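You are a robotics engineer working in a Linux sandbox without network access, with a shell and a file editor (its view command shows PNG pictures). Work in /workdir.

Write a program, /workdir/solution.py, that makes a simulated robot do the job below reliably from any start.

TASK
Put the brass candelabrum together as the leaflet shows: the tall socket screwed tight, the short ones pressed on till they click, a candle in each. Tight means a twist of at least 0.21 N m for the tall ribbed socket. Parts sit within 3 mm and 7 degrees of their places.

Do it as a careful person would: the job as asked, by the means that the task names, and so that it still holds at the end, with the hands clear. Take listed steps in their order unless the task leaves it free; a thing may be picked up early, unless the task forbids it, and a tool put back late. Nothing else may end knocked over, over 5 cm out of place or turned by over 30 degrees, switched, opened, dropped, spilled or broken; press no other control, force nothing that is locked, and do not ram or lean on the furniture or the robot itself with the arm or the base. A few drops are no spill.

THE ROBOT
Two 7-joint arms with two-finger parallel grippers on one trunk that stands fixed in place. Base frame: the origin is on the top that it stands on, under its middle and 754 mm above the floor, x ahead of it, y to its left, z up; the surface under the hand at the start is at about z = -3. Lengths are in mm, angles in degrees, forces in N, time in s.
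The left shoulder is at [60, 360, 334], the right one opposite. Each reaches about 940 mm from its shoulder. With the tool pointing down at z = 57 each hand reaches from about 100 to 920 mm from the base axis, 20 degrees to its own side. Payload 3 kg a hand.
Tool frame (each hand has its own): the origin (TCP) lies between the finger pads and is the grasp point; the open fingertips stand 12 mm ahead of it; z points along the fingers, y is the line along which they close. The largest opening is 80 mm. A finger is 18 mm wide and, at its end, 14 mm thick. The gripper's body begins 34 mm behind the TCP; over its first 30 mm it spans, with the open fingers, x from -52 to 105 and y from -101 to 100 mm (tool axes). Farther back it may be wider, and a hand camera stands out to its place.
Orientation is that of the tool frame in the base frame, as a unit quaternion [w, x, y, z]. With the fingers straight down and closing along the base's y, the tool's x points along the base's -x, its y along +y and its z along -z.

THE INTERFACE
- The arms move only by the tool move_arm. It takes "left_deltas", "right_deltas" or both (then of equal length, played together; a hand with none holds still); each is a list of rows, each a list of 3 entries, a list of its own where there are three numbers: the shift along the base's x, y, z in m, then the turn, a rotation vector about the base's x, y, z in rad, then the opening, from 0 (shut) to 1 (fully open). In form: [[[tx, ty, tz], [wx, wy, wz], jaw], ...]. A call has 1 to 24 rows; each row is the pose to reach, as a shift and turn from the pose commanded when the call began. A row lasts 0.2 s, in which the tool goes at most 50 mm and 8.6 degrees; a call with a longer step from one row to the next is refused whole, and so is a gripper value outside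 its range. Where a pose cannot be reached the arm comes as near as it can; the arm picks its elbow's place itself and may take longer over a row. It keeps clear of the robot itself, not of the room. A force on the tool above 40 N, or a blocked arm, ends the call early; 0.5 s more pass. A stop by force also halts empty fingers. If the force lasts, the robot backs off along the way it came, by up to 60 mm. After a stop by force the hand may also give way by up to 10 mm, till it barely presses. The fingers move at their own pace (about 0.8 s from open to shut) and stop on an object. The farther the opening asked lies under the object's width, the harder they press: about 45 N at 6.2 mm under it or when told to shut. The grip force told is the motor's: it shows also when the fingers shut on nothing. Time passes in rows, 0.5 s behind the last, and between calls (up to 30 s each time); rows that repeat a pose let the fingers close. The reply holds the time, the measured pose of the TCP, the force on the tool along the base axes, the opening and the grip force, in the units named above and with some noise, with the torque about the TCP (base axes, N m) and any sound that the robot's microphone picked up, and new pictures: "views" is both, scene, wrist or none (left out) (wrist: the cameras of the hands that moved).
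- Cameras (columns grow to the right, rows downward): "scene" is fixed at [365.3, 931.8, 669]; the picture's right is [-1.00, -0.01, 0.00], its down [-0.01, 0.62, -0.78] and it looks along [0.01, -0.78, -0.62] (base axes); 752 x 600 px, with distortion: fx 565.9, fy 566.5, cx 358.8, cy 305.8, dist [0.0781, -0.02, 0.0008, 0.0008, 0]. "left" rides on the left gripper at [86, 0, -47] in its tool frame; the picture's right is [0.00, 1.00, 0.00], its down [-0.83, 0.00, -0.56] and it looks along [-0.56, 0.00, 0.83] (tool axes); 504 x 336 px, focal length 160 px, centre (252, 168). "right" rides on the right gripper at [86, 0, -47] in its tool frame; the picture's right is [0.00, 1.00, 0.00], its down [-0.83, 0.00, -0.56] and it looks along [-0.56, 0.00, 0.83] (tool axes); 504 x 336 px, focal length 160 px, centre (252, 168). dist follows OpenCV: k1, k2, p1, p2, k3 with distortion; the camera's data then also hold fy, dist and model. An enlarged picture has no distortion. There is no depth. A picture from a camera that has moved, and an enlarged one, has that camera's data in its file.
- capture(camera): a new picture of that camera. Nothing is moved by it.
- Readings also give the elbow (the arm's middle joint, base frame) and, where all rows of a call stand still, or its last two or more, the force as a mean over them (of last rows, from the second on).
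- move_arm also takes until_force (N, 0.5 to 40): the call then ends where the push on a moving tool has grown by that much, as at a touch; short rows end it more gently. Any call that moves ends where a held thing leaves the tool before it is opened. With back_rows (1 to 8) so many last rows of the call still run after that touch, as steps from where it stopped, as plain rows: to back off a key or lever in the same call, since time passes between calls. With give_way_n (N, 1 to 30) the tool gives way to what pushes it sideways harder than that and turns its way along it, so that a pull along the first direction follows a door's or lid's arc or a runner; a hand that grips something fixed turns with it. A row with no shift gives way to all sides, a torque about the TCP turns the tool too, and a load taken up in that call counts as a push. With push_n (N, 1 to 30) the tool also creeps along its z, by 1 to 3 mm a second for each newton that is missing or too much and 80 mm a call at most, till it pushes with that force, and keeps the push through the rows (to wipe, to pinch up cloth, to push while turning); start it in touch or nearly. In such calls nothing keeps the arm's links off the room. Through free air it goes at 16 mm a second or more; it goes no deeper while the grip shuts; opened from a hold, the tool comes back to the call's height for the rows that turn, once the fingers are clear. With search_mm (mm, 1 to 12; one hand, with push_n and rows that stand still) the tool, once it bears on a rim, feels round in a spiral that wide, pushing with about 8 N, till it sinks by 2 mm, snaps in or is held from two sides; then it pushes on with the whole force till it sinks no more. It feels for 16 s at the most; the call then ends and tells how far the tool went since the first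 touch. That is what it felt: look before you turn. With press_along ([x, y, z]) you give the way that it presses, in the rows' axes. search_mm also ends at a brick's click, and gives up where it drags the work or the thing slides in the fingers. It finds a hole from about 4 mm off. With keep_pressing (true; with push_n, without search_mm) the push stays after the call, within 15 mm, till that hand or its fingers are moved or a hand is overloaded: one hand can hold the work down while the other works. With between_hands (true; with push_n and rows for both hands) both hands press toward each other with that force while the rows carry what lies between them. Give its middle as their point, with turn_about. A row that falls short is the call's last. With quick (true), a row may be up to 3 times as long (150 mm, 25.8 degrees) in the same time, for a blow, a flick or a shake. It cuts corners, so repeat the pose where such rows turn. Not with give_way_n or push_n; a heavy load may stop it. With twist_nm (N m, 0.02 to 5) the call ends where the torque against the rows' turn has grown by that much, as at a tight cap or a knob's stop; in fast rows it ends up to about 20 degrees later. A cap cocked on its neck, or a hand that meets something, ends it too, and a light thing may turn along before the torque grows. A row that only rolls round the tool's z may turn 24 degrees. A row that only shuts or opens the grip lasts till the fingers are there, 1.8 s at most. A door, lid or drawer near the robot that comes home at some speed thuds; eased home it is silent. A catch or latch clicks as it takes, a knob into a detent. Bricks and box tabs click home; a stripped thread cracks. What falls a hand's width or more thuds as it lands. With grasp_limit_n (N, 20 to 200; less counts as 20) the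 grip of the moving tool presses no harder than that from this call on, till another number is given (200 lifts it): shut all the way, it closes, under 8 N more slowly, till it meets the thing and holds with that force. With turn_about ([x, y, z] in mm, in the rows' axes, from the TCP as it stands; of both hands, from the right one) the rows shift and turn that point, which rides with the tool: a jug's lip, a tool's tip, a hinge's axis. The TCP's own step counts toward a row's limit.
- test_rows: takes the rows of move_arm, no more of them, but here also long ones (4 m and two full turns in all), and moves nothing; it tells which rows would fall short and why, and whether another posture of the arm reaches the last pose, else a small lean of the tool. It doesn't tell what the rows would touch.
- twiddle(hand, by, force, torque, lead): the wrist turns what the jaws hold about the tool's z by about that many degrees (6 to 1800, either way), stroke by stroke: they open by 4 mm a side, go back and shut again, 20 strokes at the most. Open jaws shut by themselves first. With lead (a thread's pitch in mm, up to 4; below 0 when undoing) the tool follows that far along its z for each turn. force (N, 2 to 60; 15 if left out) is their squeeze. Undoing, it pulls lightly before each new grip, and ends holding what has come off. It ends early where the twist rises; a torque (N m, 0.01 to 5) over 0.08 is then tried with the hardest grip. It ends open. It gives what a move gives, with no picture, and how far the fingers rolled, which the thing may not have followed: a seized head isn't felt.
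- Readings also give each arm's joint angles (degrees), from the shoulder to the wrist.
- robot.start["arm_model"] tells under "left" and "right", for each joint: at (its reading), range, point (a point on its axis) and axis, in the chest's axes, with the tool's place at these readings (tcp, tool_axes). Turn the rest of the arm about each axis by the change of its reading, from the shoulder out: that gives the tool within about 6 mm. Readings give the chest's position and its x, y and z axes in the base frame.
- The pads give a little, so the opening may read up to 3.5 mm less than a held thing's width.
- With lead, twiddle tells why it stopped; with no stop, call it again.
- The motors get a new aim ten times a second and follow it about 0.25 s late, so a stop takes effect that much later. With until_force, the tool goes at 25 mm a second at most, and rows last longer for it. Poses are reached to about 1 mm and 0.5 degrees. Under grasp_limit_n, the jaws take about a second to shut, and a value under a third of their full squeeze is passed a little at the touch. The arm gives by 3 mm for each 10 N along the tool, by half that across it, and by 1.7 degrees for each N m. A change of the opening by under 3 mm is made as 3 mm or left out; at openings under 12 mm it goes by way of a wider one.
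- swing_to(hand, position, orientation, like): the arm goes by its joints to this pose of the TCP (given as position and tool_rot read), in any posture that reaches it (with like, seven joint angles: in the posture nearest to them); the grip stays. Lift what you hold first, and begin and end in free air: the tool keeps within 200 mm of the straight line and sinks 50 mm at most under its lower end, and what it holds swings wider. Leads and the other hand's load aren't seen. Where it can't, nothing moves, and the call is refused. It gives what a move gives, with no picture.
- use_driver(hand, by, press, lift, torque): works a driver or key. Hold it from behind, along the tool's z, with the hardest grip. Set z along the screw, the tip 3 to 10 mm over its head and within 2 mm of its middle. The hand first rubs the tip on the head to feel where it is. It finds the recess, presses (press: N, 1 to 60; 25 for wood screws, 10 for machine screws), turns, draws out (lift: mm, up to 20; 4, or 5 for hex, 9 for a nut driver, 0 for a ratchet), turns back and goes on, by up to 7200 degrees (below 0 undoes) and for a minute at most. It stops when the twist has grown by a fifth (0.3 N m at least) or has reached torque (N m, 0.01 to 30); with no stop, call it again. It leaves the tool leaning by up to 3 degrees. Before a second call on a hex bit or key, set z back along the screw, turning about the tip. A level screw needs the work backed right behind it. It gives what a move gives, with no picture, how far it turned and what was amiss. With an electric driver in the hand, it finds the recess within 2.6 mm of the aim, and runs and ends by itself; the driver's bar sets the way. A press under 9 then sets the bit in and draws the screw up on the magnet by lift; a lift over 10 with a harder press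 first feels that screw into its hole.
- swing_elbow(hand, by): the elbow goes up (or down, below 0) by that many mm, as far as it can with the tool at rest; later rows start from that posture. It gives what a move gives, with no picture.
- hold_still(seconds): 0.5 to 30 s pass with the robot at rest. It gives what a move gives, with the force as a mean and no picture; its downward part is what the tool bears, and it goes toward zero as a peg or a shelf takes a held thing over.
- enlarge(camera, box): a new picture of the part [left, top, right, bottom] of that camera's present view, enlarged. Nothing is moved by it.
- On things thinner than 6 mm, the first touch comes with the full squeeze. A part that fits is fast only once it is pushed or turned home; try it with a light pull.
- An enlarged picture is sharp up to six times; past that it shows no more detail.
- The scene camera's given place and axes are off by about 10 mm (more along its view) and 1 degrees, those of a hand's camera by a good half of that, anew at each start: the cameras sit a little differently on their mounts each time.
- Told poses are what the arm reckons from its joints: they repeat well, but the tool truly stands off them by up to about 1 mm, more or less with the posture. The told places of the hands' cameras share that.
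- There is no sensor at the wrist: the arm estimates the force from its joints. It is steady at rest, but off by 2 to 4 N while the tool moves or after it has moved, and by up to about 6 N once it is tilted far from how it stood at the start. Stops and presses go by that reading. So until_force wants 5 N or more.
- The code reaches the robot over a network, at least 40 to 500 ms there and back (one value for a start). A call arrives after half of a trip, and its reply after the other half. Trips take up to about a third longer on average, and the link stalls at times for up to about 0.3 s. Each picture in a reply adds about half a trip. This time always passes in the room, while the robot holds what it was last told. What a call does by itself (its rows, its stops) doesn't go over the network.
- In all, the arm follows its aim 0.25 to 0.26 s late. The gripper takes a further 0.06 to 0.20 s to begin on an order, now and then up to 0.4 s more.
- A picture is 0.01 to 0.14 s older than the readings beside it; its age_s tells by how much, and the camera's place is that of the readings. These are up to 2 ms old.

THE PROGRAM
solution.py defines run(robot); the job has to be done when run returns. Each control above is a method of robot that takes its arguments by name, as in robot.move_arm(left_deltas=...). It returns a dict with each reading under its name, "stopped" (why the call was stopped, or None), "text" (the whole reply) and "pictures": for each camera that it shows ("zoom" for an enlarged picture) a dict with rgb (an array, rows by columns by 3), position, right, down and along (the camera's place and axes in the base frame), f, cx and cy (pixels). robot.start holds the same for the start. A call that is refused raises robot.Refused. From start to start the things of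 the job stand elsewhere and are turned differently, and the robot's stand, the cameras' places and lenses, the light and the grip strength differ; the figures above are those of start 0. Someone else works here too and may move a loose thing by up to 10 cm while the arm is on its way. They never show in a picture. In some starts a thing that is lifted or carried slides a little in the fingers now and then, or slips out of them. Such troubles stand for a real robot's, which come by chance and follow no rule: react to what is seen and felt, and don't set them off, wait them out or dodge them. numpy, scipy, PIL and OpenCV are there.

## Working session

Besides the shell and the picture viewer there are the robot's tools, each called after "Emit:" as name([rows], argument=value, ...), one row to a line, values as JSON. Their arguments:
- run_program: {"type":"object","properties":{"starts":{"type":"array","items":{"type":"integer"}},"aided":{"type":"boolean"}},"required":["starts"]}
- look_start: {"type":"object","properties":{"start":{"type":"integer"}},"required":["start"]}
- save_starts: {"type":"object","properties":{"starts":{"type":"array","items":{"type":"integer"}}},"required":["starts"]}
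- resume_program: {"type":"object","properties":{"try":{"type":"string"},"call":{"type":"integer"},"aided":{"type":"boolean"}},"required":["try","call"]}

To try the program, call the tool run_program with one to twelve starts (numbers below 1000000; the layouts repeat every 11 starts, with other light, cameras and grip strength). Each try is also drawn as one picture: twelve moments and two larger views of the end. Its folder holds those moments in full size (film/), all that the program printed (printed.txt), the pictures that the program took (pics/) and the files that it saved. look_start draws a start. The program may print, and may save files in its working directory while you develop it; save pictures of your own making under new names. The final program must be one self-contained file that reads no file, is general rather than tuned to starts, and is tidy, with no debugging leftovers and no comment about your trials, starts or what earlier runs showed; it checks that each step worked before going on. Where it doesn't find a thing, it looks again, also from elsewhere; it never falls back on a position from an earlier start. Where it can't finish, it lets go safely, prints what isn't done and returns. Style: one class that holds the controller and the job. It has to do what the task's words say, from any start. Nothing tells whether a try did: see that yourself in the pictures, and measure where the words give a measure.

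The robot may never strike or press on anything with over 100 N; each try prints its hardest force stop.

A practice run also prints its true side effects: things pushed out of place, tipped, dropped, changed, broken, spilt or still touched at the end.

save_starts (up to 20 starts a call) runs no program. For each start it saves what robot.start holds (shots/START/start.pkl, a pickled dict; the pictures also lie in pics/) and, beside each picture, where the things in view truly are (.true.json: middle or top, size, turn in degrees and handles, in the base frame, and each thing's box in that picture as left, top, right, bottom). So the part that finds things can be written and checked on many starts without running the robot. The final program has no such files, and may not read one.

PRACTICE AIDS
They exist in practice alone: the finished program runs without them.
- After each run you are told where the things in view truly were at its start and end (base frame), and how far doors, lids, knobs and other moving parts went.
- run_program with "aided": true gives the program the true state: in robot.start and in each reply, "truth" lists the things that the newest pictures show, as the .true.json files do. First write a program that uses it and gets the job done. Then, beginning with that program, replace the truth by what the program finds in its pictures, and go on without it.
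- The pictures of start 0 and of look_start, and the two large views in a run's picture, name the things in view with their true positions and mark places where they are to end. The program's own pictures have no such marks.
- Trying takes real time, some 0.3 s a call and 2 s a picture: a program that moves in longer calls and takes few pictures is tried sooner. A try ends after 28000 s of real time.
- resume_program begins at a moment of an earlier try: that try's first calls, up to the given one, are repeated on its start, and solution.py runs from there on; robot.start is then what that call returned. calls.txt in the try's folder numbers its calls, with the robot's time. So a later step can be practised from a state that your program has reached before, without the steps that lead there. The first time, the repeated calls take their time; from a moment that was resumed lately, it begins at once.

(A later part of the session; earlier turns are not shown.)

```bash
cd /workdir; cat src/d_arms.py src/e_job.py src/f_control.py
```

```text
# -------------------------------------------------------------------------------------- arms
# For keeping clear of things, a hand and an arm are balls (x, y, z, radius), their margin included.

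FINGER_BALLS = np.array([(x, y, z, 4) for x in (-5.5, 0, 5.5) for y, z in
                         ((4, 8), (10.5, 8), (4, 3), (10.5, 3), (4, -2), (11, -3), (14.5, -9), (18.5, -15), (22, -21))]
                        + [(x, 19, -29, 9) for x in (-3, 3)])
BODY_BALLS = np.array([(0, y, -49, 19) for y in np.linspace(-88, 88, 17)]
                      + [(x, y, -40, 8) for x in (-10, 10) for y in (-7, 0, 7)]
                      + [(0, y, z, 27) for y in np.linspace(-80, 80, 7) for z in (-64, -84)]
                      + [(-38, y, z, 20) for y in (-8, 8) for z in (-62, -82)]
                      + [(x, y, z, 15) for x, z in ((86, -57), (95, -70)) for y in (-9, 9)]
                      + [(72, 0, -84, 16), (50, 0, -96, 16)]
                      + [(x, y, -126, 24) for x in (-14, 14) for y in (-70, 70)]
                      + [(0, 0, z, 56) for z in (-135, -170, -205, -245)])


def hand_balls(opening):
    finger = FINGER_BALLS + (0, opening / 2, 0, 0)
    return np.vstack([finger, finger * (1, -1, 1, 1), BODY_BALLS])


def load_balls(kind, grip):
    """Balls round a held part, in the tool's frame."""
    form = SHAPES[kind]
    radius = form.half.min()
    centres = lattice(form.half - radius, max(form.half.max() - radius, 1) / np.ceil(form.half.max() / radius))
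    if kind == "pan":
        centres = centres[np.linalg.norm(centres, axis=1) < form.radius - 3]
    return np.c_[carry(grip, centres + form.middle), np.full(len(centres), 1.3 * radius)]


def placed(balls, tools):
    return balls[:, :3] @ np.swapaxes(tools[:, :3, :3], 1, 2) + tools[:, None, :3, 3]


def kinematics(model, joints):
    """Points on the joints' axes, the axes and the tool's pose, for each row of joint angles."""
    links, points, axes = np.tile(model.chest, (len(joints), 1, 1)), [], []
    for point, axis, angles in zip(model.point, model.axis, np.radians(joints - model.at).T):
        points.append(links[:, :3, :3] @ point + links[:, :3, 3])
        axes.append(links[:, :3, :3] @ axis)
        links[:, :3, :3] = links[:, :3, :3] @ Rotation.from_rotvec(np.outer(angles, axis)).as_matrix()
        links[:, :3, 3] = points[-1] - links[:, :3, :3] @ point
    return np.stack(points, 1), np.stack(axes, 1), links @ frame(model.tcp, model.tool_axes.T)


def link_balls(model, joints):
    """Centres of balls of 65 mm radius along the upper arm, and along the elbow and forearm."""
    points, axes, _ = (np.swapaxes(part, 0, 1) for part in kinematics(model, joints))
    forearm = axes[4] * np.sign((model.point[3] - model.point[4]) @ model.axis[4])
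    inward = -axes[5] * np.sign(model.axis[5, 1] * model.point[0, 1])
    upper = [points[1] + s * axes[1] for s in (-65, 65)]
    upper += [points[1] + s * (points[2] - points[1]) for s in (0.25, 0.5, 0.75)]
    lower = [points[3] + s * axes[3] for s in (-45, 45)] + [points[4] + s * forearm for s in (0, 160, 250, 330)]
    lower += [points[4] + s * forearm + bulge * inward for s, bulge in ((0, 70), (80, 70), (160, 55))]
    return np.stack(upper, 1), np.stack(lower, 1)


def follow(model, joints, goals, rounds):
    """Joint angles that reach the goals by the least motion, as the robot finds them, and what is missed."""
    for _ in range(rounds):
        points, axes, tools = kinematics(model, joints)
        jacobian = np.concatenate([np.cross(axes, tools[:, None, :3, 3] - points) / 1000, axes], 2)
        miss = twist_between(tools, goals) / (1000, 1000, 1000, 1, 1, 1)
        normal = np.swapaxes(jacobian, 1, 2) @ jacobian + 1e-5 * np.eye(6)
        step = np.degrees(jacobian @ np.linalg.solve(normal, miss[..., None]))[..., 0]
        joints = joints + step / np.maximum(1, np.abs(step).max(1, keepdims=True) / 15)
    return joints, np.linalg.norm(miss, axis=1)


def postures(model, goals):
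    """Joint angles with the elbow up for each goal, and how many degrees they stay from the joints' ends."""
    away = goals[:, :3, 3] - 200 * goals[:, :3, 2] - carry(model.chest, model.point[0])
    joints = np.tile([0.0, 15, 0, 135, 0, 30, 0], (len(goals), 1))
    joints[:, 0] = heading(away.T) * model.axis[0, 2]
    relative = np.swapaxes(kinematics(model, joints)[2], 1, 2) @ goals
    roll = heading([relative[:, 0, 0] + relative[:, 1, 1], relative[:, 1, 0] - relative[:, 0, 1]])
    joints[:, 6] = roll * (model.axis[6] @ model.tool_axes[2])
    joints, miss = follow(model, joints, goals, 14)
    joints[:, 6] = (joints[:, 6] - model.range[6].mean() + 180) % 360 + model.range[6].mean() - 180
    return joints, np.where(miss < 0.003, leeway(model, joints), -1.0)


def leeway(model, joints):
    return np.minimum(joints - model.range[:, 0], model.range[:, 1] - joints).min(-1)


# ------------------------------------------------------------------------------------- parts
# count: how many there are; rests: the tilts at which it can lie; holds: heights of the pads on its axis, each
# with the width that the fingers meet there; lean: how far the hand may lean from its axis while it is fitted.

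PARTS = {
    "column": Record(count=1, rests=(0, 92.5, 180), holds=((69, 32), (29, 35)), lean=60),
    "arm": Record(count=2, rests=(0,), holds=((12.5, 32),), lean=15),
    "ball": Record(count=1, rests=(0, 54, 90, 180), holds=((15, 36),), lean=60),
    "pan": Record(count=5, rests=(0, 90, 180), holds=((11.5, 44), (12.7, 44), (13.8, 44), (-4.8, 44)), lean=35),
    "tall socket": Record(count=1, rests=(0, 90, 180), holds=((44, 30), (22, 33)), lean=60),
    "short socket": Record(count=4, rests=(0, 90, 180), holds=((30, 30), (23, 30)), lean=60),
    "candle": Record(count=5, rests=(0, 90), holds=((76, 21), (62, 21)), lean=60),
}
LEANS = [0] + [side * lean for side in (1, -1) for lean in (15, 25, 35, 45, 52, 60, 75, 90, 105, 120, 135)]
PAD = frame(-3 * Z)  # the TCP, seen from the middle of the pads
TIGHT = 0.21  # N m
PITCH = 1.25  # of the stem's thread
TRIES = 8
PLAY = 8  # the fingers open by so much more than a part's width
CUP = 24  # how deep a candle stands in its socket
DRAG = 35  # how far a part is slid out of a corner
DOWN = [0, 0, -1]
FLAT = ("table", "tray")
WORK_AREA = np.array((260, 90, 0)), (290, 600, 0)
CAMERA = frame((86, 0, -47), np.transpose([Y, (-0.8264, 0, -0.5631), (-0.5631, 0, 0.8264)]))
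FOCUS, PICTURE = 160, np.array((504, 336))
STATIONS = [(420, 300, 350, -170, 0), (430, 380, 350, -10, 34), (330, 120, 350, 45, 18)]


def resting(kind, place, tilt, yaw):
    """The pose of a part that lies, tilted and turned, with its middle over a place."""
    form, lean = SHAPES[kind], turn(X, tilt)
    corners = np.array([(0, -r, z) for _, profile in form.lathes for r, z in profile]) - form.middle
    return frame(place - carry(lean, corners)[:, 2].min() * Z) @ turn(Z, yaw) @ lean @ frame(-form.middle)


@lru_cache(None)
def grips(kind, variant=0):
    """The ways to hold a part: its pose in the tool's frame, the width between the fingers and the hand's lean.

    A skew grip lets a lying part swivel as it likes, so it serves only to carry it with the same side up.
    The variants are turned and shifted a little, for narrow spots.
    """
    form, ways = SHAPES[kind], []
    spin, tip, aside, up = np.random.default_rng(variant).uniform(-1, 1, 4) * (7.5, 6, 4.5, 3) * bool(variant)
    pad = PAD @ frame(min(form.radius - 13.5, 0) * Z)  # a thin part lies nearer to the fingertips
    yaws = (-25, 25) if kind == "arm" else (0,)  # held straight, an arm's end would cover the camera
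    for (rank, (height, width)), lean, yaw in product(enumerate(PARTS[kind].holds), LEANS, yaws):
        tool = turn(Z, yaw + spin) @ pointing((aside, 0, height + up * min(abs(lean) / 35, 1)), 0, lean + tip) @ pad
        ways.append(Record(pose=inverse(tool), width=width, lean=abs(lean), skew=False, cost=rank / 2 + abs(lean) / 40))
    yaws = range(-75, 76, 15) if "socket" in kind else (0,) if kind in ("ball", "column") else ()
    for yaw, side, tilt in product(yaws, (0, 180), range(-45, 46, 15)):
        tool = frame(form.middle) @ turn(X, -90) @ pointing((4 + up / 3) * Z, yaw + side + spin, tilt + tip) @ PAD
        width = min(4 * np.ceil(np.abs(tool[:3, 1]) @ form.half / 2), 80 - PLAY)
        ways.append(Record(pose=inverse(tool), width=width, lean=180, skew=True, cost=5 if yaw else 3))
    return [way for way in ways if (room(BODY_BALLS[:, :3], [thing(kind, way.pose)]) > BODY_BALLS[:, 3]).all()]


def make_seat(kind, guide, offset, depth, after=()):
    """The place of a part at an offset from its guide, which it first meets depth mm higher.

    after are the seats to look at before it is filled. A socket is caught once it can't simply be lifted off,
    and fast once it is tight or has clicked.
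    """
    return Record(**vars(thing(kind, guide.pose @ offset)), guide=guide, offset=offset, depth=depth, after=after,
                  caught=False, fast=False)


def tip_of(seat):
    return carry(seat.pose, seat.depth * Z)


def is_on(item, seat):
    """Whether a part is on a seat, or stuck on its way there."""
    return item.kind == seat.kind and rod_distance(item.pose[:3, 3], seat.pose[:3, 3], tip_of(seat)) < 10


def spins(kind):
    """The turns that leave a part looking the same."""
    flips = [np.eye(4)] + [frame(SHAPES[kind].height * Z) @ turn(X, 180)] * (kind == "ball")
    return np.array([flip @ turn(Z, angle) for flip in flips for angle in range(0, 360, 180 if kind == "arm" else 15)])


class Assembler:
    """The controller of both arms, what it knows of the table, and the job.

    A step that did not work raises RuntimeError; the job then looks again and tries anew.
    """

    def __init__(self, robot):
        self.robot = robot
        self.arms = []
        for name in ("left", "right"):
            model = Record(**{key: np.array(value, float) for key, value in robot.start["arm_model"][name].items()})
            model.chest = frame(robot.start["chest position"], np.transpose(robot.start["chest axes"]))
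            side = np.sign(model.point[0, 1])
            self.arms.append(Record(name=name, model=model, side=side, mount=np.eye(4), jaw=80.0, held=None, grip=None,
                                    rest=pointing((430, 660 * side, 420), 40 * side, 0), resting=False, body=[],
                                    barred=None))
        self.fixtures = [thing("post", np.eye(4))]
        self.fixtures += [thing(kind, frame(arm.model.point[0] * (1, 1, 0)))
                          for arm in self.arms for kind in ("arm base", "arm guard")]
        self.loose, self.built, self.trays, self.foot = [], [], [], None
        self.seat = None  # the seat to which a part is on its way
        self.tried, self.searched = [], []  # tool poses and places that are better not tried again
        self.read(robot.start)

    # ------------------------------------------------------------------------------ moving

    def read(self, reply):
        for arm in self.arms:
            if f"{arm.name}_position" in reply:
                axes = Rotation.from_quat(np.roll(reply[f"{arm.name}_tool_rot"], -1)).as_matrix()
                arm.pose = frame(reply[f"{arm.name}_position"], axes)
                arm.joints = np.array(reply[f"{arm.name}_joint angles"])
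                arm.force, arm.torque = (np.array(reply[f"{arm.name}_{key}"]) for key in ("force", "ft_torque"))
                arm.opening = reply[f"{arm.name}_opening"]
        sounds = [sound for sound in ("snap", "click", "pop") if sound in str(reply.get("heard"))]
        if sounds and self.seat:
            self.seat.caught = "pop" not in sounds
        return reply

    def rows(self, arm, poses):
        twists = twist_between(arm.pose, np.array(poses))
        for before, rotation in zip(twists[:, 3:], twists[1:, 3:]):
            if before @ rotation < -4:  # past half a turn: go on the same way round
                rotation -= 2 * np.pi * unit(rotation)
        return {f"{arm.name}_deltas": [[(t[:3] / 1000).tolist(), t[3:].tolist(), arm.jaw / 80] for t in twists]}

    def play(self, arm, poses, slack=3.5, **options):
        """Moves through the poses, one a row, and gives the last reply; only a stop that was asked for is allowed."""
        for first in range(0, len(poses), 24):
            some = poses[first:first + 24]
            reply = self.read(self.robot.move_arm(**self.rows(arm, some), **options))
            stop = reply["stopped"]
            if arm.held and (arm.opening < 5 or "left the tool" in str(stop)):
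                lost, arm.held = arm.held, None
                raise RuntimeError(f"the {lost.kind} slipped out of the hand")
            if any("out of reach" in key for key in reply) and apart(arm.pose, some[-1]) > slack:
                raise RuntimeError("the arm fell short of its goal")
            if stop and (not options or "limit" in stop and "push_n" not in options):
                raise RuntimeError(stop)
            if stop:
                break
        return reply

    def glide(self, arm, goal, step=12.0, **options):
        """Moves straight to the goal, and tells whether the hand was stopped on the way."""
        return bool(self.play(arm, line(arm.pose, goal, step), **options)["stopped"])

    def set_jaw(self, arm, opening):
        arm.jaw = float(np.clip(opening, 0, 80))
        self.play(arm, [arm.pose] * 3)

    def things(self, *but):
        return [item for item in self.fixtures + self.built + self.loose if item not in but]

    @staticmethod
    def bulk(arm):
        """Balls round a hand as it is now, with what it holds."""
        load = [load_balls(arm.held.kind, arm.grip)] if arm.held else []
        return np.vstack([hand_balls(max(arm.opening, arm.jaw))] + load)

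    def gaps(self, arm, tools, balls, joints=None, ignore=()):
        """For each tool pose, how far (up to 25 mm) each ball and, with joints, the arm stays from everything."""
        centres, radii, own = placed(balls, tools), balls[:, 3], np.zeros((len(tools), 0))
        if joints is not None:
            upper, lower = link_balls(arm.model, joints)
            body = placed(BODY_BALLS, tools)[:, :, None]
            own = (np.linalg.norm(body - upper[:, None], axis=3).min(2) - BODY_BALLS[:, 3] - 65).min(1, initial=25)
            centres, radii = np.concatenate([centres, lower], 1), np.r_[radii, np.full(lower.shape[1], 65)]
        things = self.things(*ignore) + [part for other in self.arms if other is not arm for part in other.body]
        return np.c_[room(centres, things, radii + 25) - radii, own]

    def clearance(self, arm, tools, balls, joints=None, ignore=()):
        return self.gaps(arm, np.array(tools), balls, joints, ignore).min(1)

    def ease(self, arm, tools, balls, ignore=()):
        """A cost for standing in each pose: low with room and far from the joints' ends, infinite if impossible."""
        cost = np.full(len(tools), np.inf)
        for some in np.array_split(np.arange(len(tools)), 1 + len(tools) // 500):
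            some = some[self.clearance(arm, tools[some], balls, ignore=ignore) > 1]
            if len(some):
                joints, spare = postures(arm.model, tools[some])
                gaps = self.gaps(arm, tools[some], balls, joints, ignore)
                good = (spare > 2) & (gaps.min(1) > 1)
                cost[some[good]] = (15 / spare[good] + 3 * np.linalg.norm(1 / gaps[good] - 1 / 25, axis=1)
                                    + np.abs(joints - arm.joints)[good].max(1) / 300)
        for pose in self.tried:
            cost += 3 * np.exp(-np.sum(((tools - pose) / (0.6, 0.6, 0.6, 70)) ** 2, axis=(1, 2)))
        return cost

    def arches(self, arm, goal, balls):
        """Ways to the goal that follow the joints' straight way, lifted to several heights."""
        end = postures(arm.model, goal[None])[0][0]
        share = np.linspace(0, 1, 8 + int(np.abs(end - arm.joints).max() / 3))
        course = kinematics(arm.model, arm.joints + np.outer(share, end - arm.joints))[2]
        errors = twist_between(course[[0, -1]], np.array([arm.pose, goal]))
        course = np.array([nudged(pose, (1 - s, s) @ errors) for pose, s in zip(course, share)])
        lowest = (placed(balls, course)[..., 2] - balls[:, 3]).min(1)
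        far = np.linalg.norm((goal - arm.pose)[:2, 3]) > 120
        floors = [z for z in (60, 130, 200, 270, 340) if z > lowest.min() and (z > 100 or not far)]
        if not far or lowest.min() > 130:
            yield course
        for floor, rise, fall in product(floors, (1e-6, 0.35), (1e-6, 0.35)):
            lifted = course.copy()
            ramp = np.clip(np.minimum((share + 1e-6) / rise, (1 + 1e-6 - share) / fall), 0, 1)
            lifted[:, 2, 3] += np.maximum(floor - lowest, 0) * ramp
            yield np.array([arm.pose] + line(arm.pose, lifted[0], 10) + list(lifted[1:]) + line(lifted[-1], goal, 10))

    def route(self, arm, goal, beyond=()):
        """The rows of a free way to the goal, slow where it is low or narrow; the poses beyond must be in reach."""
        balls = self.bulk(arm)
        least = min(2, self.clearance(arm, [arm.pose, goal], balls).min() - 1)
        ways = []
        for way in self.arches(arm, goal, balls):
            gaps = ndimage.minimum_filter1d(self.clearance(arm, way, balls), 3)[1:]
            if gaps.min() > least:
                moves = np.linalg.norm(twist_between(way[:-1], way[1:]).reshape(-1, 2, 3), axis=2)
                sinking = -np.diff(np.minimum(way[:, 2, 3], 110))
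                rows = 1e-6 + np.max([moves @ (1, 100) / np.clip(2 * gaps, 6, 40), 7.7 * moves[:, 1], sinking / 6], 0)
                ways.append((rows @ (1 + 20 / np.maximum(gaps, 1)), way, np.r_[0, np.cumsum(rows)]))
        for _, way, times in sorted(ways, key=lambda entry: entry[0]):
            marks = np.interp(np.linspace(0, times[-1], int(times[-1]) + 2)[1:-1], times, np.arange(len(way)))
            poses = [nudged(way[int(m)], m % 1 * twist_between(way[int(m)], way[int(m) + 1])) for m in marks] + [goal]
            if self.can_follow(arm, poses + list(beyond)):
                return poses
        return None

    def can_follow(self, arm, poses):
        """Whether the joints stay in their ranges and the arm stays clear on the way through the poses."""
        if poses[-1] is arm.barred:
            return False
        joints = [arm.joints[None]]
        for pose in poses:
            joints.append(follow(arm.model, joints[-1], pose, 3)[0])
        joints = np.vstack(joints)
        spare = leeway(arm.model, joints)
        gaps = self.clearance(arm, [arm.pose] + poses, BODY_BALLS, joints)
        if spare.min() < min(1.5, spare[0] - 0.2) or gaps.min() < min(0, gaps[0] - 1):
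            return False
        reply = self.robot.test_rows(**self.rows(arm, poses[::-(len(poses) // 24 + 1)][::-1]))
        if "no clear posture" in reply["text"] and poses[-1] is not arm.rest:
            arm.barred = poses[-1]
        return not any("would fall short" in key for key in reply)

    def travel(self, arm, goal, beyond=()):
        """Takes the hand to the goal, with the other arm out of the way; tells whether there was a way."""
        for other in self.arms:
            if other is not arm and goal is not arm.rest:
                self.rest(other)
        self.raise_elbow(arm)
        poses = self.route(arm, goal, beyond)
        for _ in range(2):
            if not poses and self.clearance(arm, [arm.pose], self.bulk(arm), arm.joints[None])[0] < 7:
                self.back_off(arm)
                poses = self.route(arm, goal, beyond)
        if poses:
            arm.resting = False
            self.play(arm, poses)
        return bool(poses)

    def raise_elbow(self, arm):
        """Brings the elbow back up where it has strayed, if the hand has room."""
        elbows = kinematics(arm.model, np.vstack([arm.joints, postures(arm.model, arm.pose[None])[0]]))[0][:, 3]
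        strayed = np.linalg.norm(elbows[0] - elbows[1]) > 70 and elbows[0, 2] < elbows[1, 2] - 3
        if strayed and self.clearance(arm, [arm.pose], hand_balls(arm.opening))[0] > 10:
            with suppress(self.robot.Refused):
                self.read(self.robot.swing_elbow(hand=arm.name, by=200))

    def back_off(self, arm):
        """Moves the hand a step, in the direction in which it gains the most room."""
        goals = np.array([shifted(arm.pose, 25 * way) for way in unit(lattice((1, 1, 1), 1)) if way.any()])
        joints = follow(arm.model, np.tile(arm.joints, (len(goals), 1)), goals, 4)[0]
        gaps = np.c_[self.gaps(arm, goals, self.bulk(arm), joints), 2 * leeway(arm.model, joints)]
        least = min(2, self.clearance(arm, [arm.pose], self.bulk(arm))[0] - 1)
        for goal in goals[np.argsort(np.exp(-gaps / 8).sum(1) - goals[:, 2, 3] / 100)]:
            poses = line(arm.pose, goal, 4)
            if self.clearance(arm, poses, self.bulk(arm)).min() > least and self.can_follow(arm, poses):
                self.play(arm, poses, np.inf, until_force=12)
                return

    def rest(self, arm):
        """Takes an arm aside and notes the room that it takes up there."""
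        for attempt in range(TRIES):
            if arm.resting:
                return
            if attempt and not self.travel(arm, pointing((450, 330 * arm.side, 380), 0, 0)):
                self.back_off(arm)
            arm.resting = self.travel(arm, arm.rest)
            centres = np.vstack([*np.concatenate(link_balls(arm.model, arm.joints[None]), 1),
                                 carry(arm.pose, lattice((50, 50, 0), 50) - 50 * Z)])
            arm.body = [Record(form=shape(rods=[(centre, centre, 80) for centre in centres]), pose=np.eye(4))]
        if not arm.resting:
            raise RuntimeError(f"the {arm.name} arm finds no way out")
```

```bash
cd /workdir; cat src/g_seeing.py src/h_survey.py src/i_search.py
```

```text
    # ------------------------------------------------------------------------------ seeing

    @staticmethod
    def fingers(arm):
        return [thing("finger", arm.pose @ np.diag((1, side, 1, 1)) @ frame(arm.opening / 2 * Y)) for side in (-1, 1)]

    def view(self, arm, picture):
        told = frame(picture["position"], np.transpose([picture[key] for key in ("right", "down", "along")]))
        return Record(rgb=cv2.GaussianBlur(picture["rgb"], (0, 0), 0.8), f=picture["f"], cx=picture["cx"],
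                      cy=picture["cy"], arm=arm, tool=arm.pose, told=told, pose=told @ arm.mount, fields={},
                      blinds=self.fingers(arm))

    def look(self, arm, point, span):
        """An enlarged view that shows span mm round a point, from top to bottom."""
        x, y, z = carry(inverse(arm.pose @ CAMERA @ arm.mount), point)
        half = np.clip(round(FOCUS * span / 4 / max(z, 20)), 14, 84) * np.array((3, 2))
        centre = np.clip(np.round(PICTURE / 2 + FOCUS * np.array((x, y)) / max(z, 20)), half, PICTURE - half)
        reply = self.robot.enlarge(camera=arm.name, box=np.r_[centre - half, centre + half].astype(int).tolist())
        return self.view(arm, reply["pictures"]["zoom"])

    def glances(self, arm, point, span):
        """Views of a point from a step to either side, past the fingers and what they hold."""
        home, balls, views = arm.pose, self.bulk(arm), []
        least = min(4, self.clearance(arm, [home], balls)[0] - 0.5)
        blinds = self.fingers(arm) + ([thing(arm.held.kind, home @ arm.grip)] if arm.held else [])
        marks, eye = point + lattice((8, 8, 8), 8), (home @ CAMERA)[:3, 3]
        for side in (1, -1):
            steps = [home[:3, :3] @ (ahead, side * aside, 0) + up * Z
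                     for ahead, aside, up in product((0, 30, -30), (32, 50, 20), (0, 25))]
            cost = [hidden(marks - step, eye, blinds).mean() + rank / 30 for rank, step in enumerate(steps)]
            for best in np.argsort(cost):
                poses = line(home, shifted(home, steps[best]), 11)
                if self.clearance(arm, poses, balls).min() > least and self.can_follow(arm, poses):
                    self.play(arm, line(arm.pose, home, 11) * bool(views) + poses)
                    views.append(self.look(arm, point, span))
                    break
        self.glide(arm, home)
        return views if len(views) == 2 else views + [self.look(arm, point, span)]

    def panorama(self, arm):
        """A sharp view of all that the camera shows above the fingers, joined from six enlarged ones."""
        tiles = [[self.robot.enlarge(camera=arm.name, box=(np.tile(PICTURE // 3, 2) * (i, j, i + 1, j + 1)).tolist())
                  ["pictures"]["zoom"] for i in range(3)] for j in range(2)]
        whole = np.vstack([np.hstack([tile["rgb"] for tile in row]) for row in tiles])
        return self.view(arm, dict(tiles[0][0], rgb=whole))

    def overlook(self, arm, stations):
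        """Panoramas from high over the table; stations are given for the left side."""
        poses = (pointing((x, y * arm.side, z), yaw * arm.side, tilt) for x, y, z, yaw, tilt in stations)
        return [self.panorama(arm) for pose in poses if self.travel(arm, pose)]

    def find_furniture(self, wide, near):
        """Finds the cameras' true mounts, the trays, the foot, the rack and the leaflet."""
        for view in near:
            view.marks, view.blinds = [thing("finger edges", finger.pose) for finger in view.blinds], []
            offsets = lattice((24, 24, 24), 2)
            best = offsets[match(view.marks, [view], (), offsets, 1.5).argmax()]
            view.arm.mount = inverse(view.told) @ shifted(view.told, -best)
            log("coarse mount", view.arm.mount[:3, 3])  #D
        for view in wide + near:
            view.pose = view.told @ view.arm.mount

        def best(kind, places, yaws, reach, grain):
            guesses = [thing(kind, place @ turn(Z, yaw)) for place in places for yaw in yaws]
            return best_matches(guesses, wide, (), lattice(reach, grain), grain)[0]

        trays = [best("tray", [frame((310, y, -4))], range(-45, 45, 4), (150, 200, 0), 8) for y in (350, -200)]
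        self.foot = best("foot", [frame((300, 70, -4))], [0], (200, 250, 0), 5)
        align(wide, near, trays + [self.foot], (14, 9, 5))
        log("coarse", [(t.score, t.pose[:3, 3], heading(t.pose[:3, 0])) for t in trays + [self.foot]])  #D
        align(wide, near, trays + [self.foot], (3, 2))
        level = self.foot.pose[2, 3]
        sides = [tray.pose @ turn(Z, yaw) @ frame((0, 100, 11)) for tray in trays for yaw in (0, 90, 180, 270)]
        rack = best("full rack", sides, (-3, 0, 3), (40, 40, 0), 3)
        leaflet = best("leaflet", [frame((520, 0, level))], range(-45, 46, 3), (150, 200, 0), 8)
        for item in (rack, leaflet):
            fit([item], wide, (), (10, 5, 2), (8, 8, 1), (0, 0, 3))
        for tray, side in zip(trays, (1, -1)):
            tray.pose[2, 3] += 0.8  # its rounded edges show lower than its top
            self.fixtures.append(thing("clutter", tray.pose @ frame(side * (SHAPES["tray"].radius + 510) * Y)))
        self.trays, self.built = trays, [self.foot]
        self.fixtures += trays + [thing("table", frame(level * Z)), thing("rack", rack.pose),
                                  thing("leaflet room", leaflet.pose)]
        candles = [thing("candle", rack.pose @ frame(x * X)) for x in RACK_HOLES]
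        self.loose = [candle for candle in candles if fit([candle], wide, candles + self.screens()) > 0.45]
        show("furniture", wide[1::3], trays + [self.foot, rack, leaflet])  #D

    def survey(self):
        """Looks over the table with both hands and finds everything on it."""
        unknown = [thing("clutter", frame((600, y, 0))) for y in (-600, 0, 600)]
        self.fixtures += unknown
        wide, near = [], []
        for arm in self.arms:
            arm.jaw = 40.0
            self.glide(arm, shifted(arm.pose, (400 - arm.pose[2, 3]) * Z), 40)
        for arm in self.arms[::-1]:
            wide += self.overlook(arm, STATIONS)
            near.append(self.look(arm, arm.pose[:3, 3], 100))
        self.rest(self.arms[0])
        self.find_furniture(wide, near)
        self.fixtures = [item for item in self.fixtures if item not in unknown]
        self.persist(self.search, wide, *WORK_AREA)

    def screens(self, *but):
        """The things that can hide a part."""
        return [item for item in self.things(*but) if item.kind not in FLAT + ("clutter", "arm guard")]

    def showing(self, views, point, *but):
        """Those of the views in which nothing hides a point."""
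        return [view for view in views if project(view, point)[2]
                and not hidden(point[None], view.pose[:3, 3], self.screens(*but) + view.blinds)[0]]

    def ground(self, places):
        """The height of the table or tray under each place."""
        gaps = np.array([np.abs(carry(inverse(tray.pose), places))[..., :2].max(-1) for tray in self.trays])
        heights = np.array([tray.pose[2, 3] for tray in self.trays])
        return heights[gaps.argmin(0)] + SHAPES["tray"].height * (gaps.min(0) < SHAPES["tray"].radius)

    def missing(self, kinds=PARTS):
        known = [item.kind for item in self.loose + self.built + [arm.held for arm in self.arms if arm.held]]
        return [kind for kind in kinds if known.count(kind) < PARTS[kind].count]

    def forget(self, *items):
        """Drops loose parts from what is known; to be believed again they have to show more clearly."""
        self.loose = [item for item in self.loose if item not in items]
        self.searched += [middle(item) for item in items]

    def refit(self, item, views, *but):
        """Corrects the pose of a loose part by the views, and gives the share of its edges that they bear out."""
        others = self.screens(item, *but)
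        score = fit([item], views, others, (4, 2, 1), (3, 3, 1.5), (5, 5, 8))
        place = np.r_[middle(item)[:2], self.ground(middle(item))]
        for tilt in PARTS[item.kind].rests:
            flat = resting(item.kind, place, tilt, heading(item.pose[:3, 2]) + 90)
            if angle_between(flat[:3, 2], item.pose[:3, 2]) < 5 and abs(flat[2, 3] - item.pose[2, 3]) < 3:
                item.pose = flat @ turn(Z, heading(item.pose[:3, 0] @ flat[:3, :3]))
                return fit([item], views, others, (1.5, 1), (2, 2, 0.5), (0.1, 0.1, 3))
        return score

    def identify(self, place, views, kinds, propped=False):
        """The missing part of one of these kinds that best fits what the views show near a place, with its score.

        A propped part may lie at any tilt, on an edge or on another thing.
        """
        views = sorted(self.showing(views, place + 10 * Z), key=lambda view: apart(view.pose, frame(place)))[:4]
        if len(views) < 2:
            return Record(score=0.35)
        heights = set(np.round(self.ground(place + lattice((20, 20, 0), 20))))
        found = []
        for kind in self.missing(kinds):
            grain, reach = (2.5, 20) if propped or kind == "arm" else (1.8, 9 + 0.6 * SHAPES[kind].half.max())
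            offsets = lattice((reach, reach, 14 * propped), grain + 0.2) + 11 * propped * Z
            astride = kind in ("ball", "pan") and len(heights) > 1
            for tilt in (*PARTS[kind].rests, *(range(10, 180, 16) if propped else [24] * astride)):
                yaws = range(0, 180, 3) if kind == "arm" else range(0, 360, 15 if tilt % 180 else 360)
                guesses = [thing(kind, resting(kind, np.r_[place[:2], z], tilt, yaw)) for z in heights for yaw in yaws]
                found += best_matches(guesses, views[:3], (), offsets, grain)[:2]
        enough = max(0.3, max(item.score for item in found) - 0.2)
        for item in found:
            item.score = (item.score + 3 * self.refit(item, views)) / 4 if item.score > enough else item.score / 2
            item.score += 0.1 * (item.kind == "arm")  # its thin tubes show only faint edges
            item.score -= 0.1 * (item.kind == "pan" and abs(item.pose[2, 2]) < 0.5)  # edgewise, it fits any line
            item.score *= room(middle(item), self.screens() + self.trays) > item.form.half.min() - 4
        best = max(found, key=lambda item: item.score)
        log("identify", place, best.kind, "%.2f" % best.score, middle(best), best.pose[:3, 2], propped)  #D
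        return best

    def search(self, views, centre, reach):
        """Notes the missing parts that lie within reach of a place; doubtful spots are looked at from close by."""
        grid = centre + lattice(reach, 3).reshape(2 * (reach[0] // 3) + 1, -1, 3)
        grid[..., 2] = self.ground(grid) + 8
        spots = [Record(place=place, kinds=kinds, promise=tint)
                 for kinds in (["candle"], [kind for kind in PARTS if kind != "candle"]) if self.missing(kinds)
                 for tint, place in blobs(views, grid, self.screens(), "candle" in kinds)]

        def is_open(spot):
            return self.missing(spot.kinds) and room(spot.place, self.screens()) > 8

        for spot in filter(is_open, spots):
            distrust = 0.12 * sum(np.linalg.norm((spot.place - place)[:2]) < 20 for place in self.searched)
            item = self.identify(spot.place, views, spot.kinds)
            spot.promise += item.score - distrust
            if item.score > 0.6 + distrust:
                self.loose.append(item)
        doubts = sorted((spot for spot in spots if spot.promise > 0.45), key=lambda spot: -spot.promise)
        for spot in islice(filter(is_open, doubts), 5 + 3 * len(self.missing())):
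            self.searched.append(spot.place)
            sights = self.close_ups(spot.place, 200 if self.missing(["arm", "candle"]) else 110)
            near = next(sights, [])
            log("doubt", spot.place, "%.2f" % spot.promise)  #D
            item = self.identify(spot.place, near, spot.kinds)
            if item.score < 0.62:
                item = self.identify(spot.place, near, spot.kinds, propped=True)
            show("doubt", near, [item] * hasattr(item, "pose"), self.screens())  #D
            if item.score > 0.62 or item.score > 0.47 and self.refit(item, next(sights, [])) > 0.47:
                log("accepted")  #D
                self.loose.append(item)

    def viewpoints(self, place, floor=150):
        """Takes a hand to one view of a place after another, each from another side, and yields its arm there."""
        arm = min(self.arms, key=lambda arm: (not arm.held, abs(arm.model.point[0, 1] - place[1]) + 200 * arm.resting))
        tools = [pointing((0, 0, 0), yaw, tilt) for yaw in range(0, 360, 30) for tilt in (-15, 5, 30, 55)]
        aims = [CAMERA @ turn(X, angle) @ frame(far * Z) for angle in (0, 20) for far in (170, 220, 300, 400)]
        tools = np.array([shifted(tool, place - (tool @ aim)[:3, 3]) for tool in tools for aim in aims])
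        sights = (tools @ CAMERA)[:, :3, 3] - place
        ring = place + lattice((30, 30, 0), 30) + 10 * Z
        cost = self.ease(arm, tools, self.bulk(arm) + (0, 0, 0, 20)) + np.linalg.norm(sights, axis=1) / 100
        cost += [8 * hidden(ring, place + sight, self.screens()).mean() + 2 * unit(sight)[2] for sight in sights]
        cost[tools[:, 2, 3] < floor] = np.inf
        while np.isfinite(cost.min()):
            best = cost.argmin()
            if self.travel(arm, tools[best]):
                self.tried.append(arm.pose)
                yield arm
                cost += np.maximum(45 - angle_between(sights, sights[best]), 0) / 6
            cost[best] = np.inf

    def look_around(self, place, floor=150):
        """Panoramas of a place from three sides."""
        return [self.panorama(arm) for arm in islice(self.viewpoints(place, floor), 3)]

    def close_ups(self, place, span):
        """Yields pairs of enlarged views of a place, from up to three sides."""
        for arm in islice(self.viewpoints(place), 3):
            yield self.glances(arm, place, span)

    def review(self, centre, reach=(170, 170, 0), views=None):
        """Forgets the loose parts near a place that are no longer there, and searches there for what is missing."""
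        views = views or self.look_around(np.r_[centre[:2], self.ground(centre)])
        for item in list(self.loose):
            point = middle(item)
            good = self.showing(views, point, item)
            if len(good) > 1 and (np.abs(point - centre) < reach)[:2].all() and self.refit(item, good) < 0.42:
                log("gone", item.kind, point)  #D
                self.loose.remove(item)
        self.search(views, centre, reach)
        show("review", views[:2], self.loose, self.screens())  #D
```

```bash
cd /workdir; cat src/j_hands.py
```

```text
    # ---------------------------------------------------------------------------- handling

    def stances(self, arm, kind, poses, ways, ignore, lift=20):
        """Tool poses that hold a part in each pose, by each grip and from each side, and what they cost.

        The hand must be free to draw back from there, and to rise by lift.
        """
        spun = np.array(poses)[:, None, None] @ spins(kind)
        tools = spun @ inverse(np.array([way.pose for way in ways]))[:, None]
        levers = (tools - spun @ frame(SHAPES[kind].middle))[..., :2, 3]
        tilts = angle_between(tools[..., :3, 2], -Z)
        widths, skew, cost = np.array([(way.width, way.skew, way.cost) for way in ways]).T[..., None]
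        cost = cost + (tilts / 35) ** 2
        cost[(tilts > 66) | (np.linalg.norm(levers, axis=-1) > 25) | (skew > 0) & (spun[..., 2, 1] < 0.97)] = np.inf
        moves = (0, 0, 1), (25, 0, 0), (55, 0, 0.3), (0, lift, 0.3)
        for (back, up, weight), width in product(moves, set(widths.flat)):
            alive = np.isfinite(cost) & (widths == width)
            moved = frame(up * Z) @ tools[alive] @ frame(-back * Z)
            cost[alive] += (weight + 0.01) * self.ease(arm, moved, hand_balls(width + PLAY), ignore)
        return tools, cost

    def plans(self, items, goals, onward=0.0, lean=180, variants=1):
        """The ways to take one of the parts and set it into one of the goal poses; onward is what each goal adds."""
        kind, found = items[0].kind, []
        ways = [way for variant in range(variants) for way in grips(kind, variant) if way.lean <= lean]
        for arm in self.arms if len(goals) else ():
            setting = {}
            for item in items:
                tools, taking = (part[0] for part in self.stances(arm, kind, [item.pose], ways, [item]))
                usable = [w for w in np.argsort(taking.min(1))[:12] if np.isfinite(taking[w].min())]
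                new = [w for w in usable if w not in setting]
                if new:
                    cost = self.stances(arm, kind, goals, [ways[w] for w in new], items * (len(items) == 1), 50)[1]
                    setting.update(zip(new, cost.min(2).T))
                for w in usable:
                    costs = setting[w] + onward
                    found += [Record(cost=taking[w, s] + costs.min(), arm=arm, item=item, tool=tools[w, s], way=ways[w],
                                     goals=[goals[g] for g in np.argsort(costs)[:np.isfinite(costs).sum()]])
                              for s in np.argsort(taking[w])[:2]]
        return sorted((plan for plan in found if np.isfinite(plan.cost)), key=lambda plan: plan.cost)[:12]

    def stopovers(self, kind, targets=(), avoid=()):
        """Poses on free spots of the trays, and what it costs to take a part on from each, to the targets if given."""
        spots = np.vstack([carry(tray.pose, lattice((105, 105, 0), 21) + tray.form.height * Z) for tray in self.trays])
        space = room(spots + 15 * Z, self.screens(), 90) - SHAPES[kind].half[0]
        cost = 100 / np.maximum(space, 1) + 300 / np.maximum(room(spots + 80 * Z, self.screens(), 150), 1)
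        cost[space < 25] = np.inf
        for place in [self.foot.pose[:3, 3], *avoid]:
            cost += np.maximum(240 - np.linalg.norm(spots - place, axis=1), 0) / 15
        poses = []
        for _ in range(6):
            spot = spots[cost.argmin()]
            if np.isfinite(cost.min()):
                poses += [resting(kind, spot, tilt, yaw) for tilt in PARTS[kind].rests if tilt == 0 or 80 < tilt < 100
                          for yaw in range(0, 360, 45 if tilt else 360)]
            cost += np.maximum(150 - np.linalg.norm(spots - spot, axis=1), 0) / 40
        if not poses:
            return [], np.zeros(0)
        ways = [way for way in grips(kind) if not way.skew]
        stance = np.hstack([self.stances(arm, kind, poses, ways, ())[1].min(2) for arm in self.arms])
        ending = np.tile([0 if way.lean <= PARTS[kind].lean else np.inf for way in ways], 2)
        if len(targets):
            ending += np.hstack([self.stances(arm, kind, targets, ways, (), 50)[1].min((0, 2)) for arm in self.arms])
        onward = np.full(len(poses), np.inf)
        for _ in range(3):
            onward = (stance + np.minimum(ending, (stance + onward[:, None]).min(0))).min(1) + 3
        return poses, onward

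    def in_the_way(self, items):
        """The loose neighbours to clear away so that one of the parts can be grasped, and that part."""
        options = []
        for item, arm in product(items, self.arms):
            ways = grips(item.kind)
            tools, cost = (part[0] for part in self.stances(arm, item.kind, [item.pose], ways, self.loose))
            for w, s in np.argwhere(np.isfinite(cost)):
                balls = hand_balls(ways[w].width + PLAY)
                swept = placed(balls, np.array([shifted(tools[w, s], 20 * Z)]
                                               + [tools[w, s] @ frame(-back * Z) for back in (0, 25, 55)]))
                others = [other for other in self.loose
                          if other is not item and (room(swept, [other], 60) - balls[:, 3]).min() < 2]
                options += [(cost[w, s] + 15 * len(others), others, item)] * bool(others)
        return min(options, key=lambda option: option[0], default=(0, [], None))[1:]

    def approach(self, arm, hover, beyond):
        """Comes to a pose over and beside the hover pose; tells whether there was a way."""
        away = unit(hover[:3, 3] - beyond[:3, 3])
        firsts = np.array([shifted(hover, back * away) @ frame(aside * Y)
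                           for back, aside in ((45, 50), (45, -50), (25, 30), (25, -30), (25, 0))])
        balls = self.bulk(arm)
        least = min(4, self.clearance(arm, [hover], balls)[0] - 0.5)
        cost = self.ease(arm, firsts, balls) + (0, 0, 1, 1, 3)
        for best in np.argsort(cost)[:np.isfinite(cost).sum()]:
            down = line(firsts[best], hover, 12)
            if self.clearance(arm, down, balls).min() > least and self.travel(arm, firsts[best], down + [beyond]):
                return True
        return False

    def descend(self, arm, goal, step=12.0, force=12):
        """Moves straight to the goal, and stops if something is in the way."""
        if self.glide(arm, goal, step, until_force=force):
            if apart(arm.pose, goal) > 3:
                raise RuntimeError("the hand met something on its way")
            self.glide(arm, shifted(arm.pose, Z))

    def confirm(self, arm, item):
        """A fresh view of a loose part; one that is not there any more is forgotten."""
        view = self.look(arm, middle(item), 2 * item.form.half.max() + 40)
        if self.showing([view], middle(item), item) and self.refit(thing(item.kind, item.pose), [view], item) < 0.4:
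            show("gone " + item.kind, [view], [item], self.screens())  #D
            self.forget(item)
            raise RuntimeError(f"the {item.kind} is not where it was")
        return view

    def reach(self, plan):
        """Brings the fingers to a part as planned, by a fresh look at it; tells whether there was a way."""
        arm, item = plan.arm, plan.item
        log("plan", item.kind, arm.name, "%.1f" % plan.cost, plan.tool[:3, 3], "z", plan.tool[:3, 2], "x", plan.tool[:3, 0], "lean", plan.way.lean, "to", plan.goals[0][:3, 3], plan.goals[0][:3, 2])  #D
        item.pose, hold = plan.tool @ plan.way.pose, inverse(plan.way.pose)
        load = load_balls(item.kind, plan.way.pose)
        back = frame(min(np.min(load[:, 2] - load[:, 3]) - 20, -20) * Z)
        arm.jaw = plan.way.width + PLAY
        if not self.approach(arm, plan.tool @ back, plan.tool):
            return False
        first = self.confirm(arm, item)
        self.descend(arm, plan.tool @ back)
        views = [first, self.confirm(arm, item)]
        self.refit(item, views)
        log("refit", twist_between(plan.tool, item.pose @ hold) * np.repeat((1, 57.3), 3))  #D
        show("take " + item.kind, views, [item], self.screens())  #D
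        self.glide(arm, item.pose @ hold @ back, 5)
        self.descend(arm, item.pose @ hold, 4, 8)
        return True

    def take(self, plans):
        """Grasps a part by the first of the plans to which there is a way, and gives that plan."""
        plan = next(filter(self.reach, plans), None)
        if plan:
            arm, item, way = plan.arm, plan.item, plan.way
            self.set_jaw(arm, 0)
            if not (2 * item.form.half.min() - 4 if way.skew else way.width) - 4.5 < arm.opening < way.width + 2.5:
                raise RuntimeError(f"the fingers did not close on the {item.kind}")
            self.loose.remove(item)
            arm.held, arm.grip, arm.skew = item, inverse(arm.pose) @ item.pose, way.skew
        return plan

    def touches(self, item, point, tilts, step):
        """The ways to set the shut fingertips onto a point of a part, and to go on from there by a step."""
        angles = list(product(range(0, 360, 15), tilts))
        tools = np.array([pointing(point, yaw, tilt) @ frame((9 * np.sign(tilt), 0, -12)) for yaw, tilt in angles])
        for arm in self.arms:
            cost = sum(self.ease(arm, moved, hand_balls(0), [item])
                       for moved in (tools, tools @ frame(-25 * Z), frame(step - 5 * Z) @ tools))
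            for i in np.argsort(cost)[:min(np.isfinite(cost).sum(), 30)]:
                yield Record(cost=cost[i] + 3 * arm.resting, arm=arm, item=item, tool=tools[i], step=step,
                             goals=[item.pose],  #D
                             way=Record(pose=inverse(tools[i]) @ item.pose, width=-PLAY, lean=angles[i][1]))

    def drag(self, items):
        """Slides a low part into the open under the shut fingertips; tells whether one of them could be reached."""
        plans, steps = [], np.array([turn(Z, yaw)[:3, 0] for yaw in range(0, 360, 15)])
        for item in items:
            axis = item.pose[:3, 2]
            lying = abs(axis[2]) < 0.2
            length, height = item.form.half[[2, 1] if lying else [1, 2]]
            fronts = middle(item) + length * steps
            free = room(fronts + DRAG * steps + 25 * Z, [each for each in self.things(item) if each.kind not in FLAT])
            free *= self.ground(fronts + DRAG * steps) < self.ground(fronts - 3 * steps) + 2
            free *= np.abs(steps @ axis) > 0.93 if lying else abs(axis[2]) > 0.99  # sideways it would roll
            if height < 21 and free.max() > 0:
                step = steps[np.argmax(free + 0.1 * ndimage.uniform_filter1d(free, 7, mode="wrap"))]
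                top = middle(item) + height * Z + (5 if lying else length - 5) * step
                plans += self.touches(item, top, range(-30, 55, 6), DRAG * step)
        plan = next(filter(self.reach, sorted(plans, key=lambda plan: plan.cost)), None)
        if plan:
            arm, item = plan.arm, plan.item
            rows = [arm.pose] * 5 + line(arm.pose, shifted(arm.pose, plan.step), 2)
            self.play(arm, rows, push_n=8, press_along=DOWN)
            self.withdraw(arm)
            self.loose.remove(item)
            self.review(middle(item))
        return bool(plan)

    def withdraw(self, arm):
        """Lifts a held part till it is free, or draws the empty hand back till it is."""
        way = Z if arm.held else -arm.pose[:3, 2]
        poses = [shifted(arm.pose, far * way) for far in range(20, 170, 10)]
        balls = load_balls(arm.held.kind, arm.grip) if arm.held else np.vstack([hand_balls(0), self.bulk(arm)])
        balls = balls[balls[:, 2] > -10] if not arm.held else balls
        self.glide(arm, poses[np.argmax(self.clearance(arm, poses, balls) > 8)], 8, slack=np.inf)

    def measure_grip(self, arm):
        """Finds how the held part sits between the fingers now."""
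        item = thing(arm.held.kind, arm.grip)
        spans = [2 * item.form.half.max() + 35] + [60] * (item.kind == "arm")
        views = [self.look(arm, carry(arm.pose, middle(item)), span) for span in spans]
        for each in chain(views, *(view.blinds for view in views)):
            each.pose = inverse(arm.pose) @ each.pose
        item.pose[1, 3] -= middle(item)[1]
        guesses = [thing(item.kind, turn(Y, angle) @ item.pose) for angle in range(-24, 25, 4)]
        guesses = [item] + best_matches(guesses, views, (), lattice((10, 0, 14), 1), 1)[:2]
        for guess in guesses:
            guess.score = fit([guess], views, (), (3, 1.5, 1), (2, 0.3, 2), (0.5, 4, 4 if item.kind == "arm" else 0.5))
        item.score += 0.04
        best = max(guesses, key=lambda guess: guess.score)
        log("grip", np.array([g.score for g in guesses]), twist_between(arm.grip, best.pose) * np.repeat((1, 57.3), 3))  #D
        show("grip " + item.kind, views, [best])  #D
        if best.score < 0.35:
            raise RuntimeError(f"the {item.kind} is not seen in the hand")
        arm.grip = best.pose

    def bring(self, arm, targets, tip=None):
        """Carries the held part over one of the targets, or over their tip; gives that target as turned, and a view."""
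        self.withdraw(arm)
        way = Record(pose=arm.grip, width=arm.opening + 1, skew=arm.skew, cost=0)
        tools, cost = self.stances(arm, arm.held.kind, targets, [way], (), 50)
        tools, cost = tools.reshape(-1, 4, 4), (cost + 2 * np.arange(len(targets))[:, None, None]).ravel()
        for best in np.argsort(cost)[:min(np.isfinite(cost).sum(), 8)]:
            target = tools[best] @ arm.grip
            hover = shifted(tools[best], 15 * Z if tip is None else (tip[2] + 12 - target[2, 3]) * Z)
            log("bring %.1f" % cost[best], tools[best][:3, 3], tools[best][:3, 2], tools[best][:3, 0])  #D
            if self.approach(arm, hover, tools[best]):
                view = self.look(arm, target[:3, 3] if tip is None else tip - 10 * Z, 80)
                self.descend(arm, hover)
                return target, view
        raise RuntimeError(f"there is no way to bring the {arm.held.kind} to its place")

    def let_go(self, arm):
        """Opens the fingers and draws them back; the part is loose again, where the hand left it."""
        item, arm.held = arm.held, None
        item.pose = arm.pose @ arm.grip
        self.loose.append(item)
        self.set_jaw(arm, arm.opening + PLAY + 1)
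        self.withdraw(arm)
        return item

    def set_down(self, arm, targets):
        """Stands or lays the held part on a tray."""
        target, _ = self.bring(arm, targets)
        if not arm.skew:
            self.measure_grip(arm)
        tool = target @ inverse(arm.grip)
        self.glide(arm, shifted(tool, 5 * Z), 5)
        self.glide(arm, shifted(tool, -3 * Z), 1, until_force=5)
        log("down", twist_between(tool, arm.pose) * np.repeat((1, 57.3), 3))  #D
        self.let_go(arm).pose = target

    def draw_back(self):
        """Takes both hands off what they last worked on."""
        for arm in self.arms:
            if not arm.held and arm.jaw < arm.opening - 3:
                self.set_jaw(arm, arm.opening + PLAY)
            if not arm.resting:
                self.withdraw(arm)

    def empty_hands(self):
        """Sets a held part down on a free spot or where it came from; at worst, gently on what is below it."""
        for arm in (arm for arm in self.arms if arm.held):
            poses, onward = self.stopovers(arm.held.kind)
            for _ in range(3):
                with suppress(RuntimeError):
                    if arm.held:
                        self.set_down(arm, [poses[i] for i in np.argsort(onward)] + [arm.held.pose])
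            if arm.held:
                self.glide(arm, shifted(arm.pose, -arm.pose[2, 3] * Z), 5, slack=np.inf, until_force=7)
                self.let_go(arm)
```

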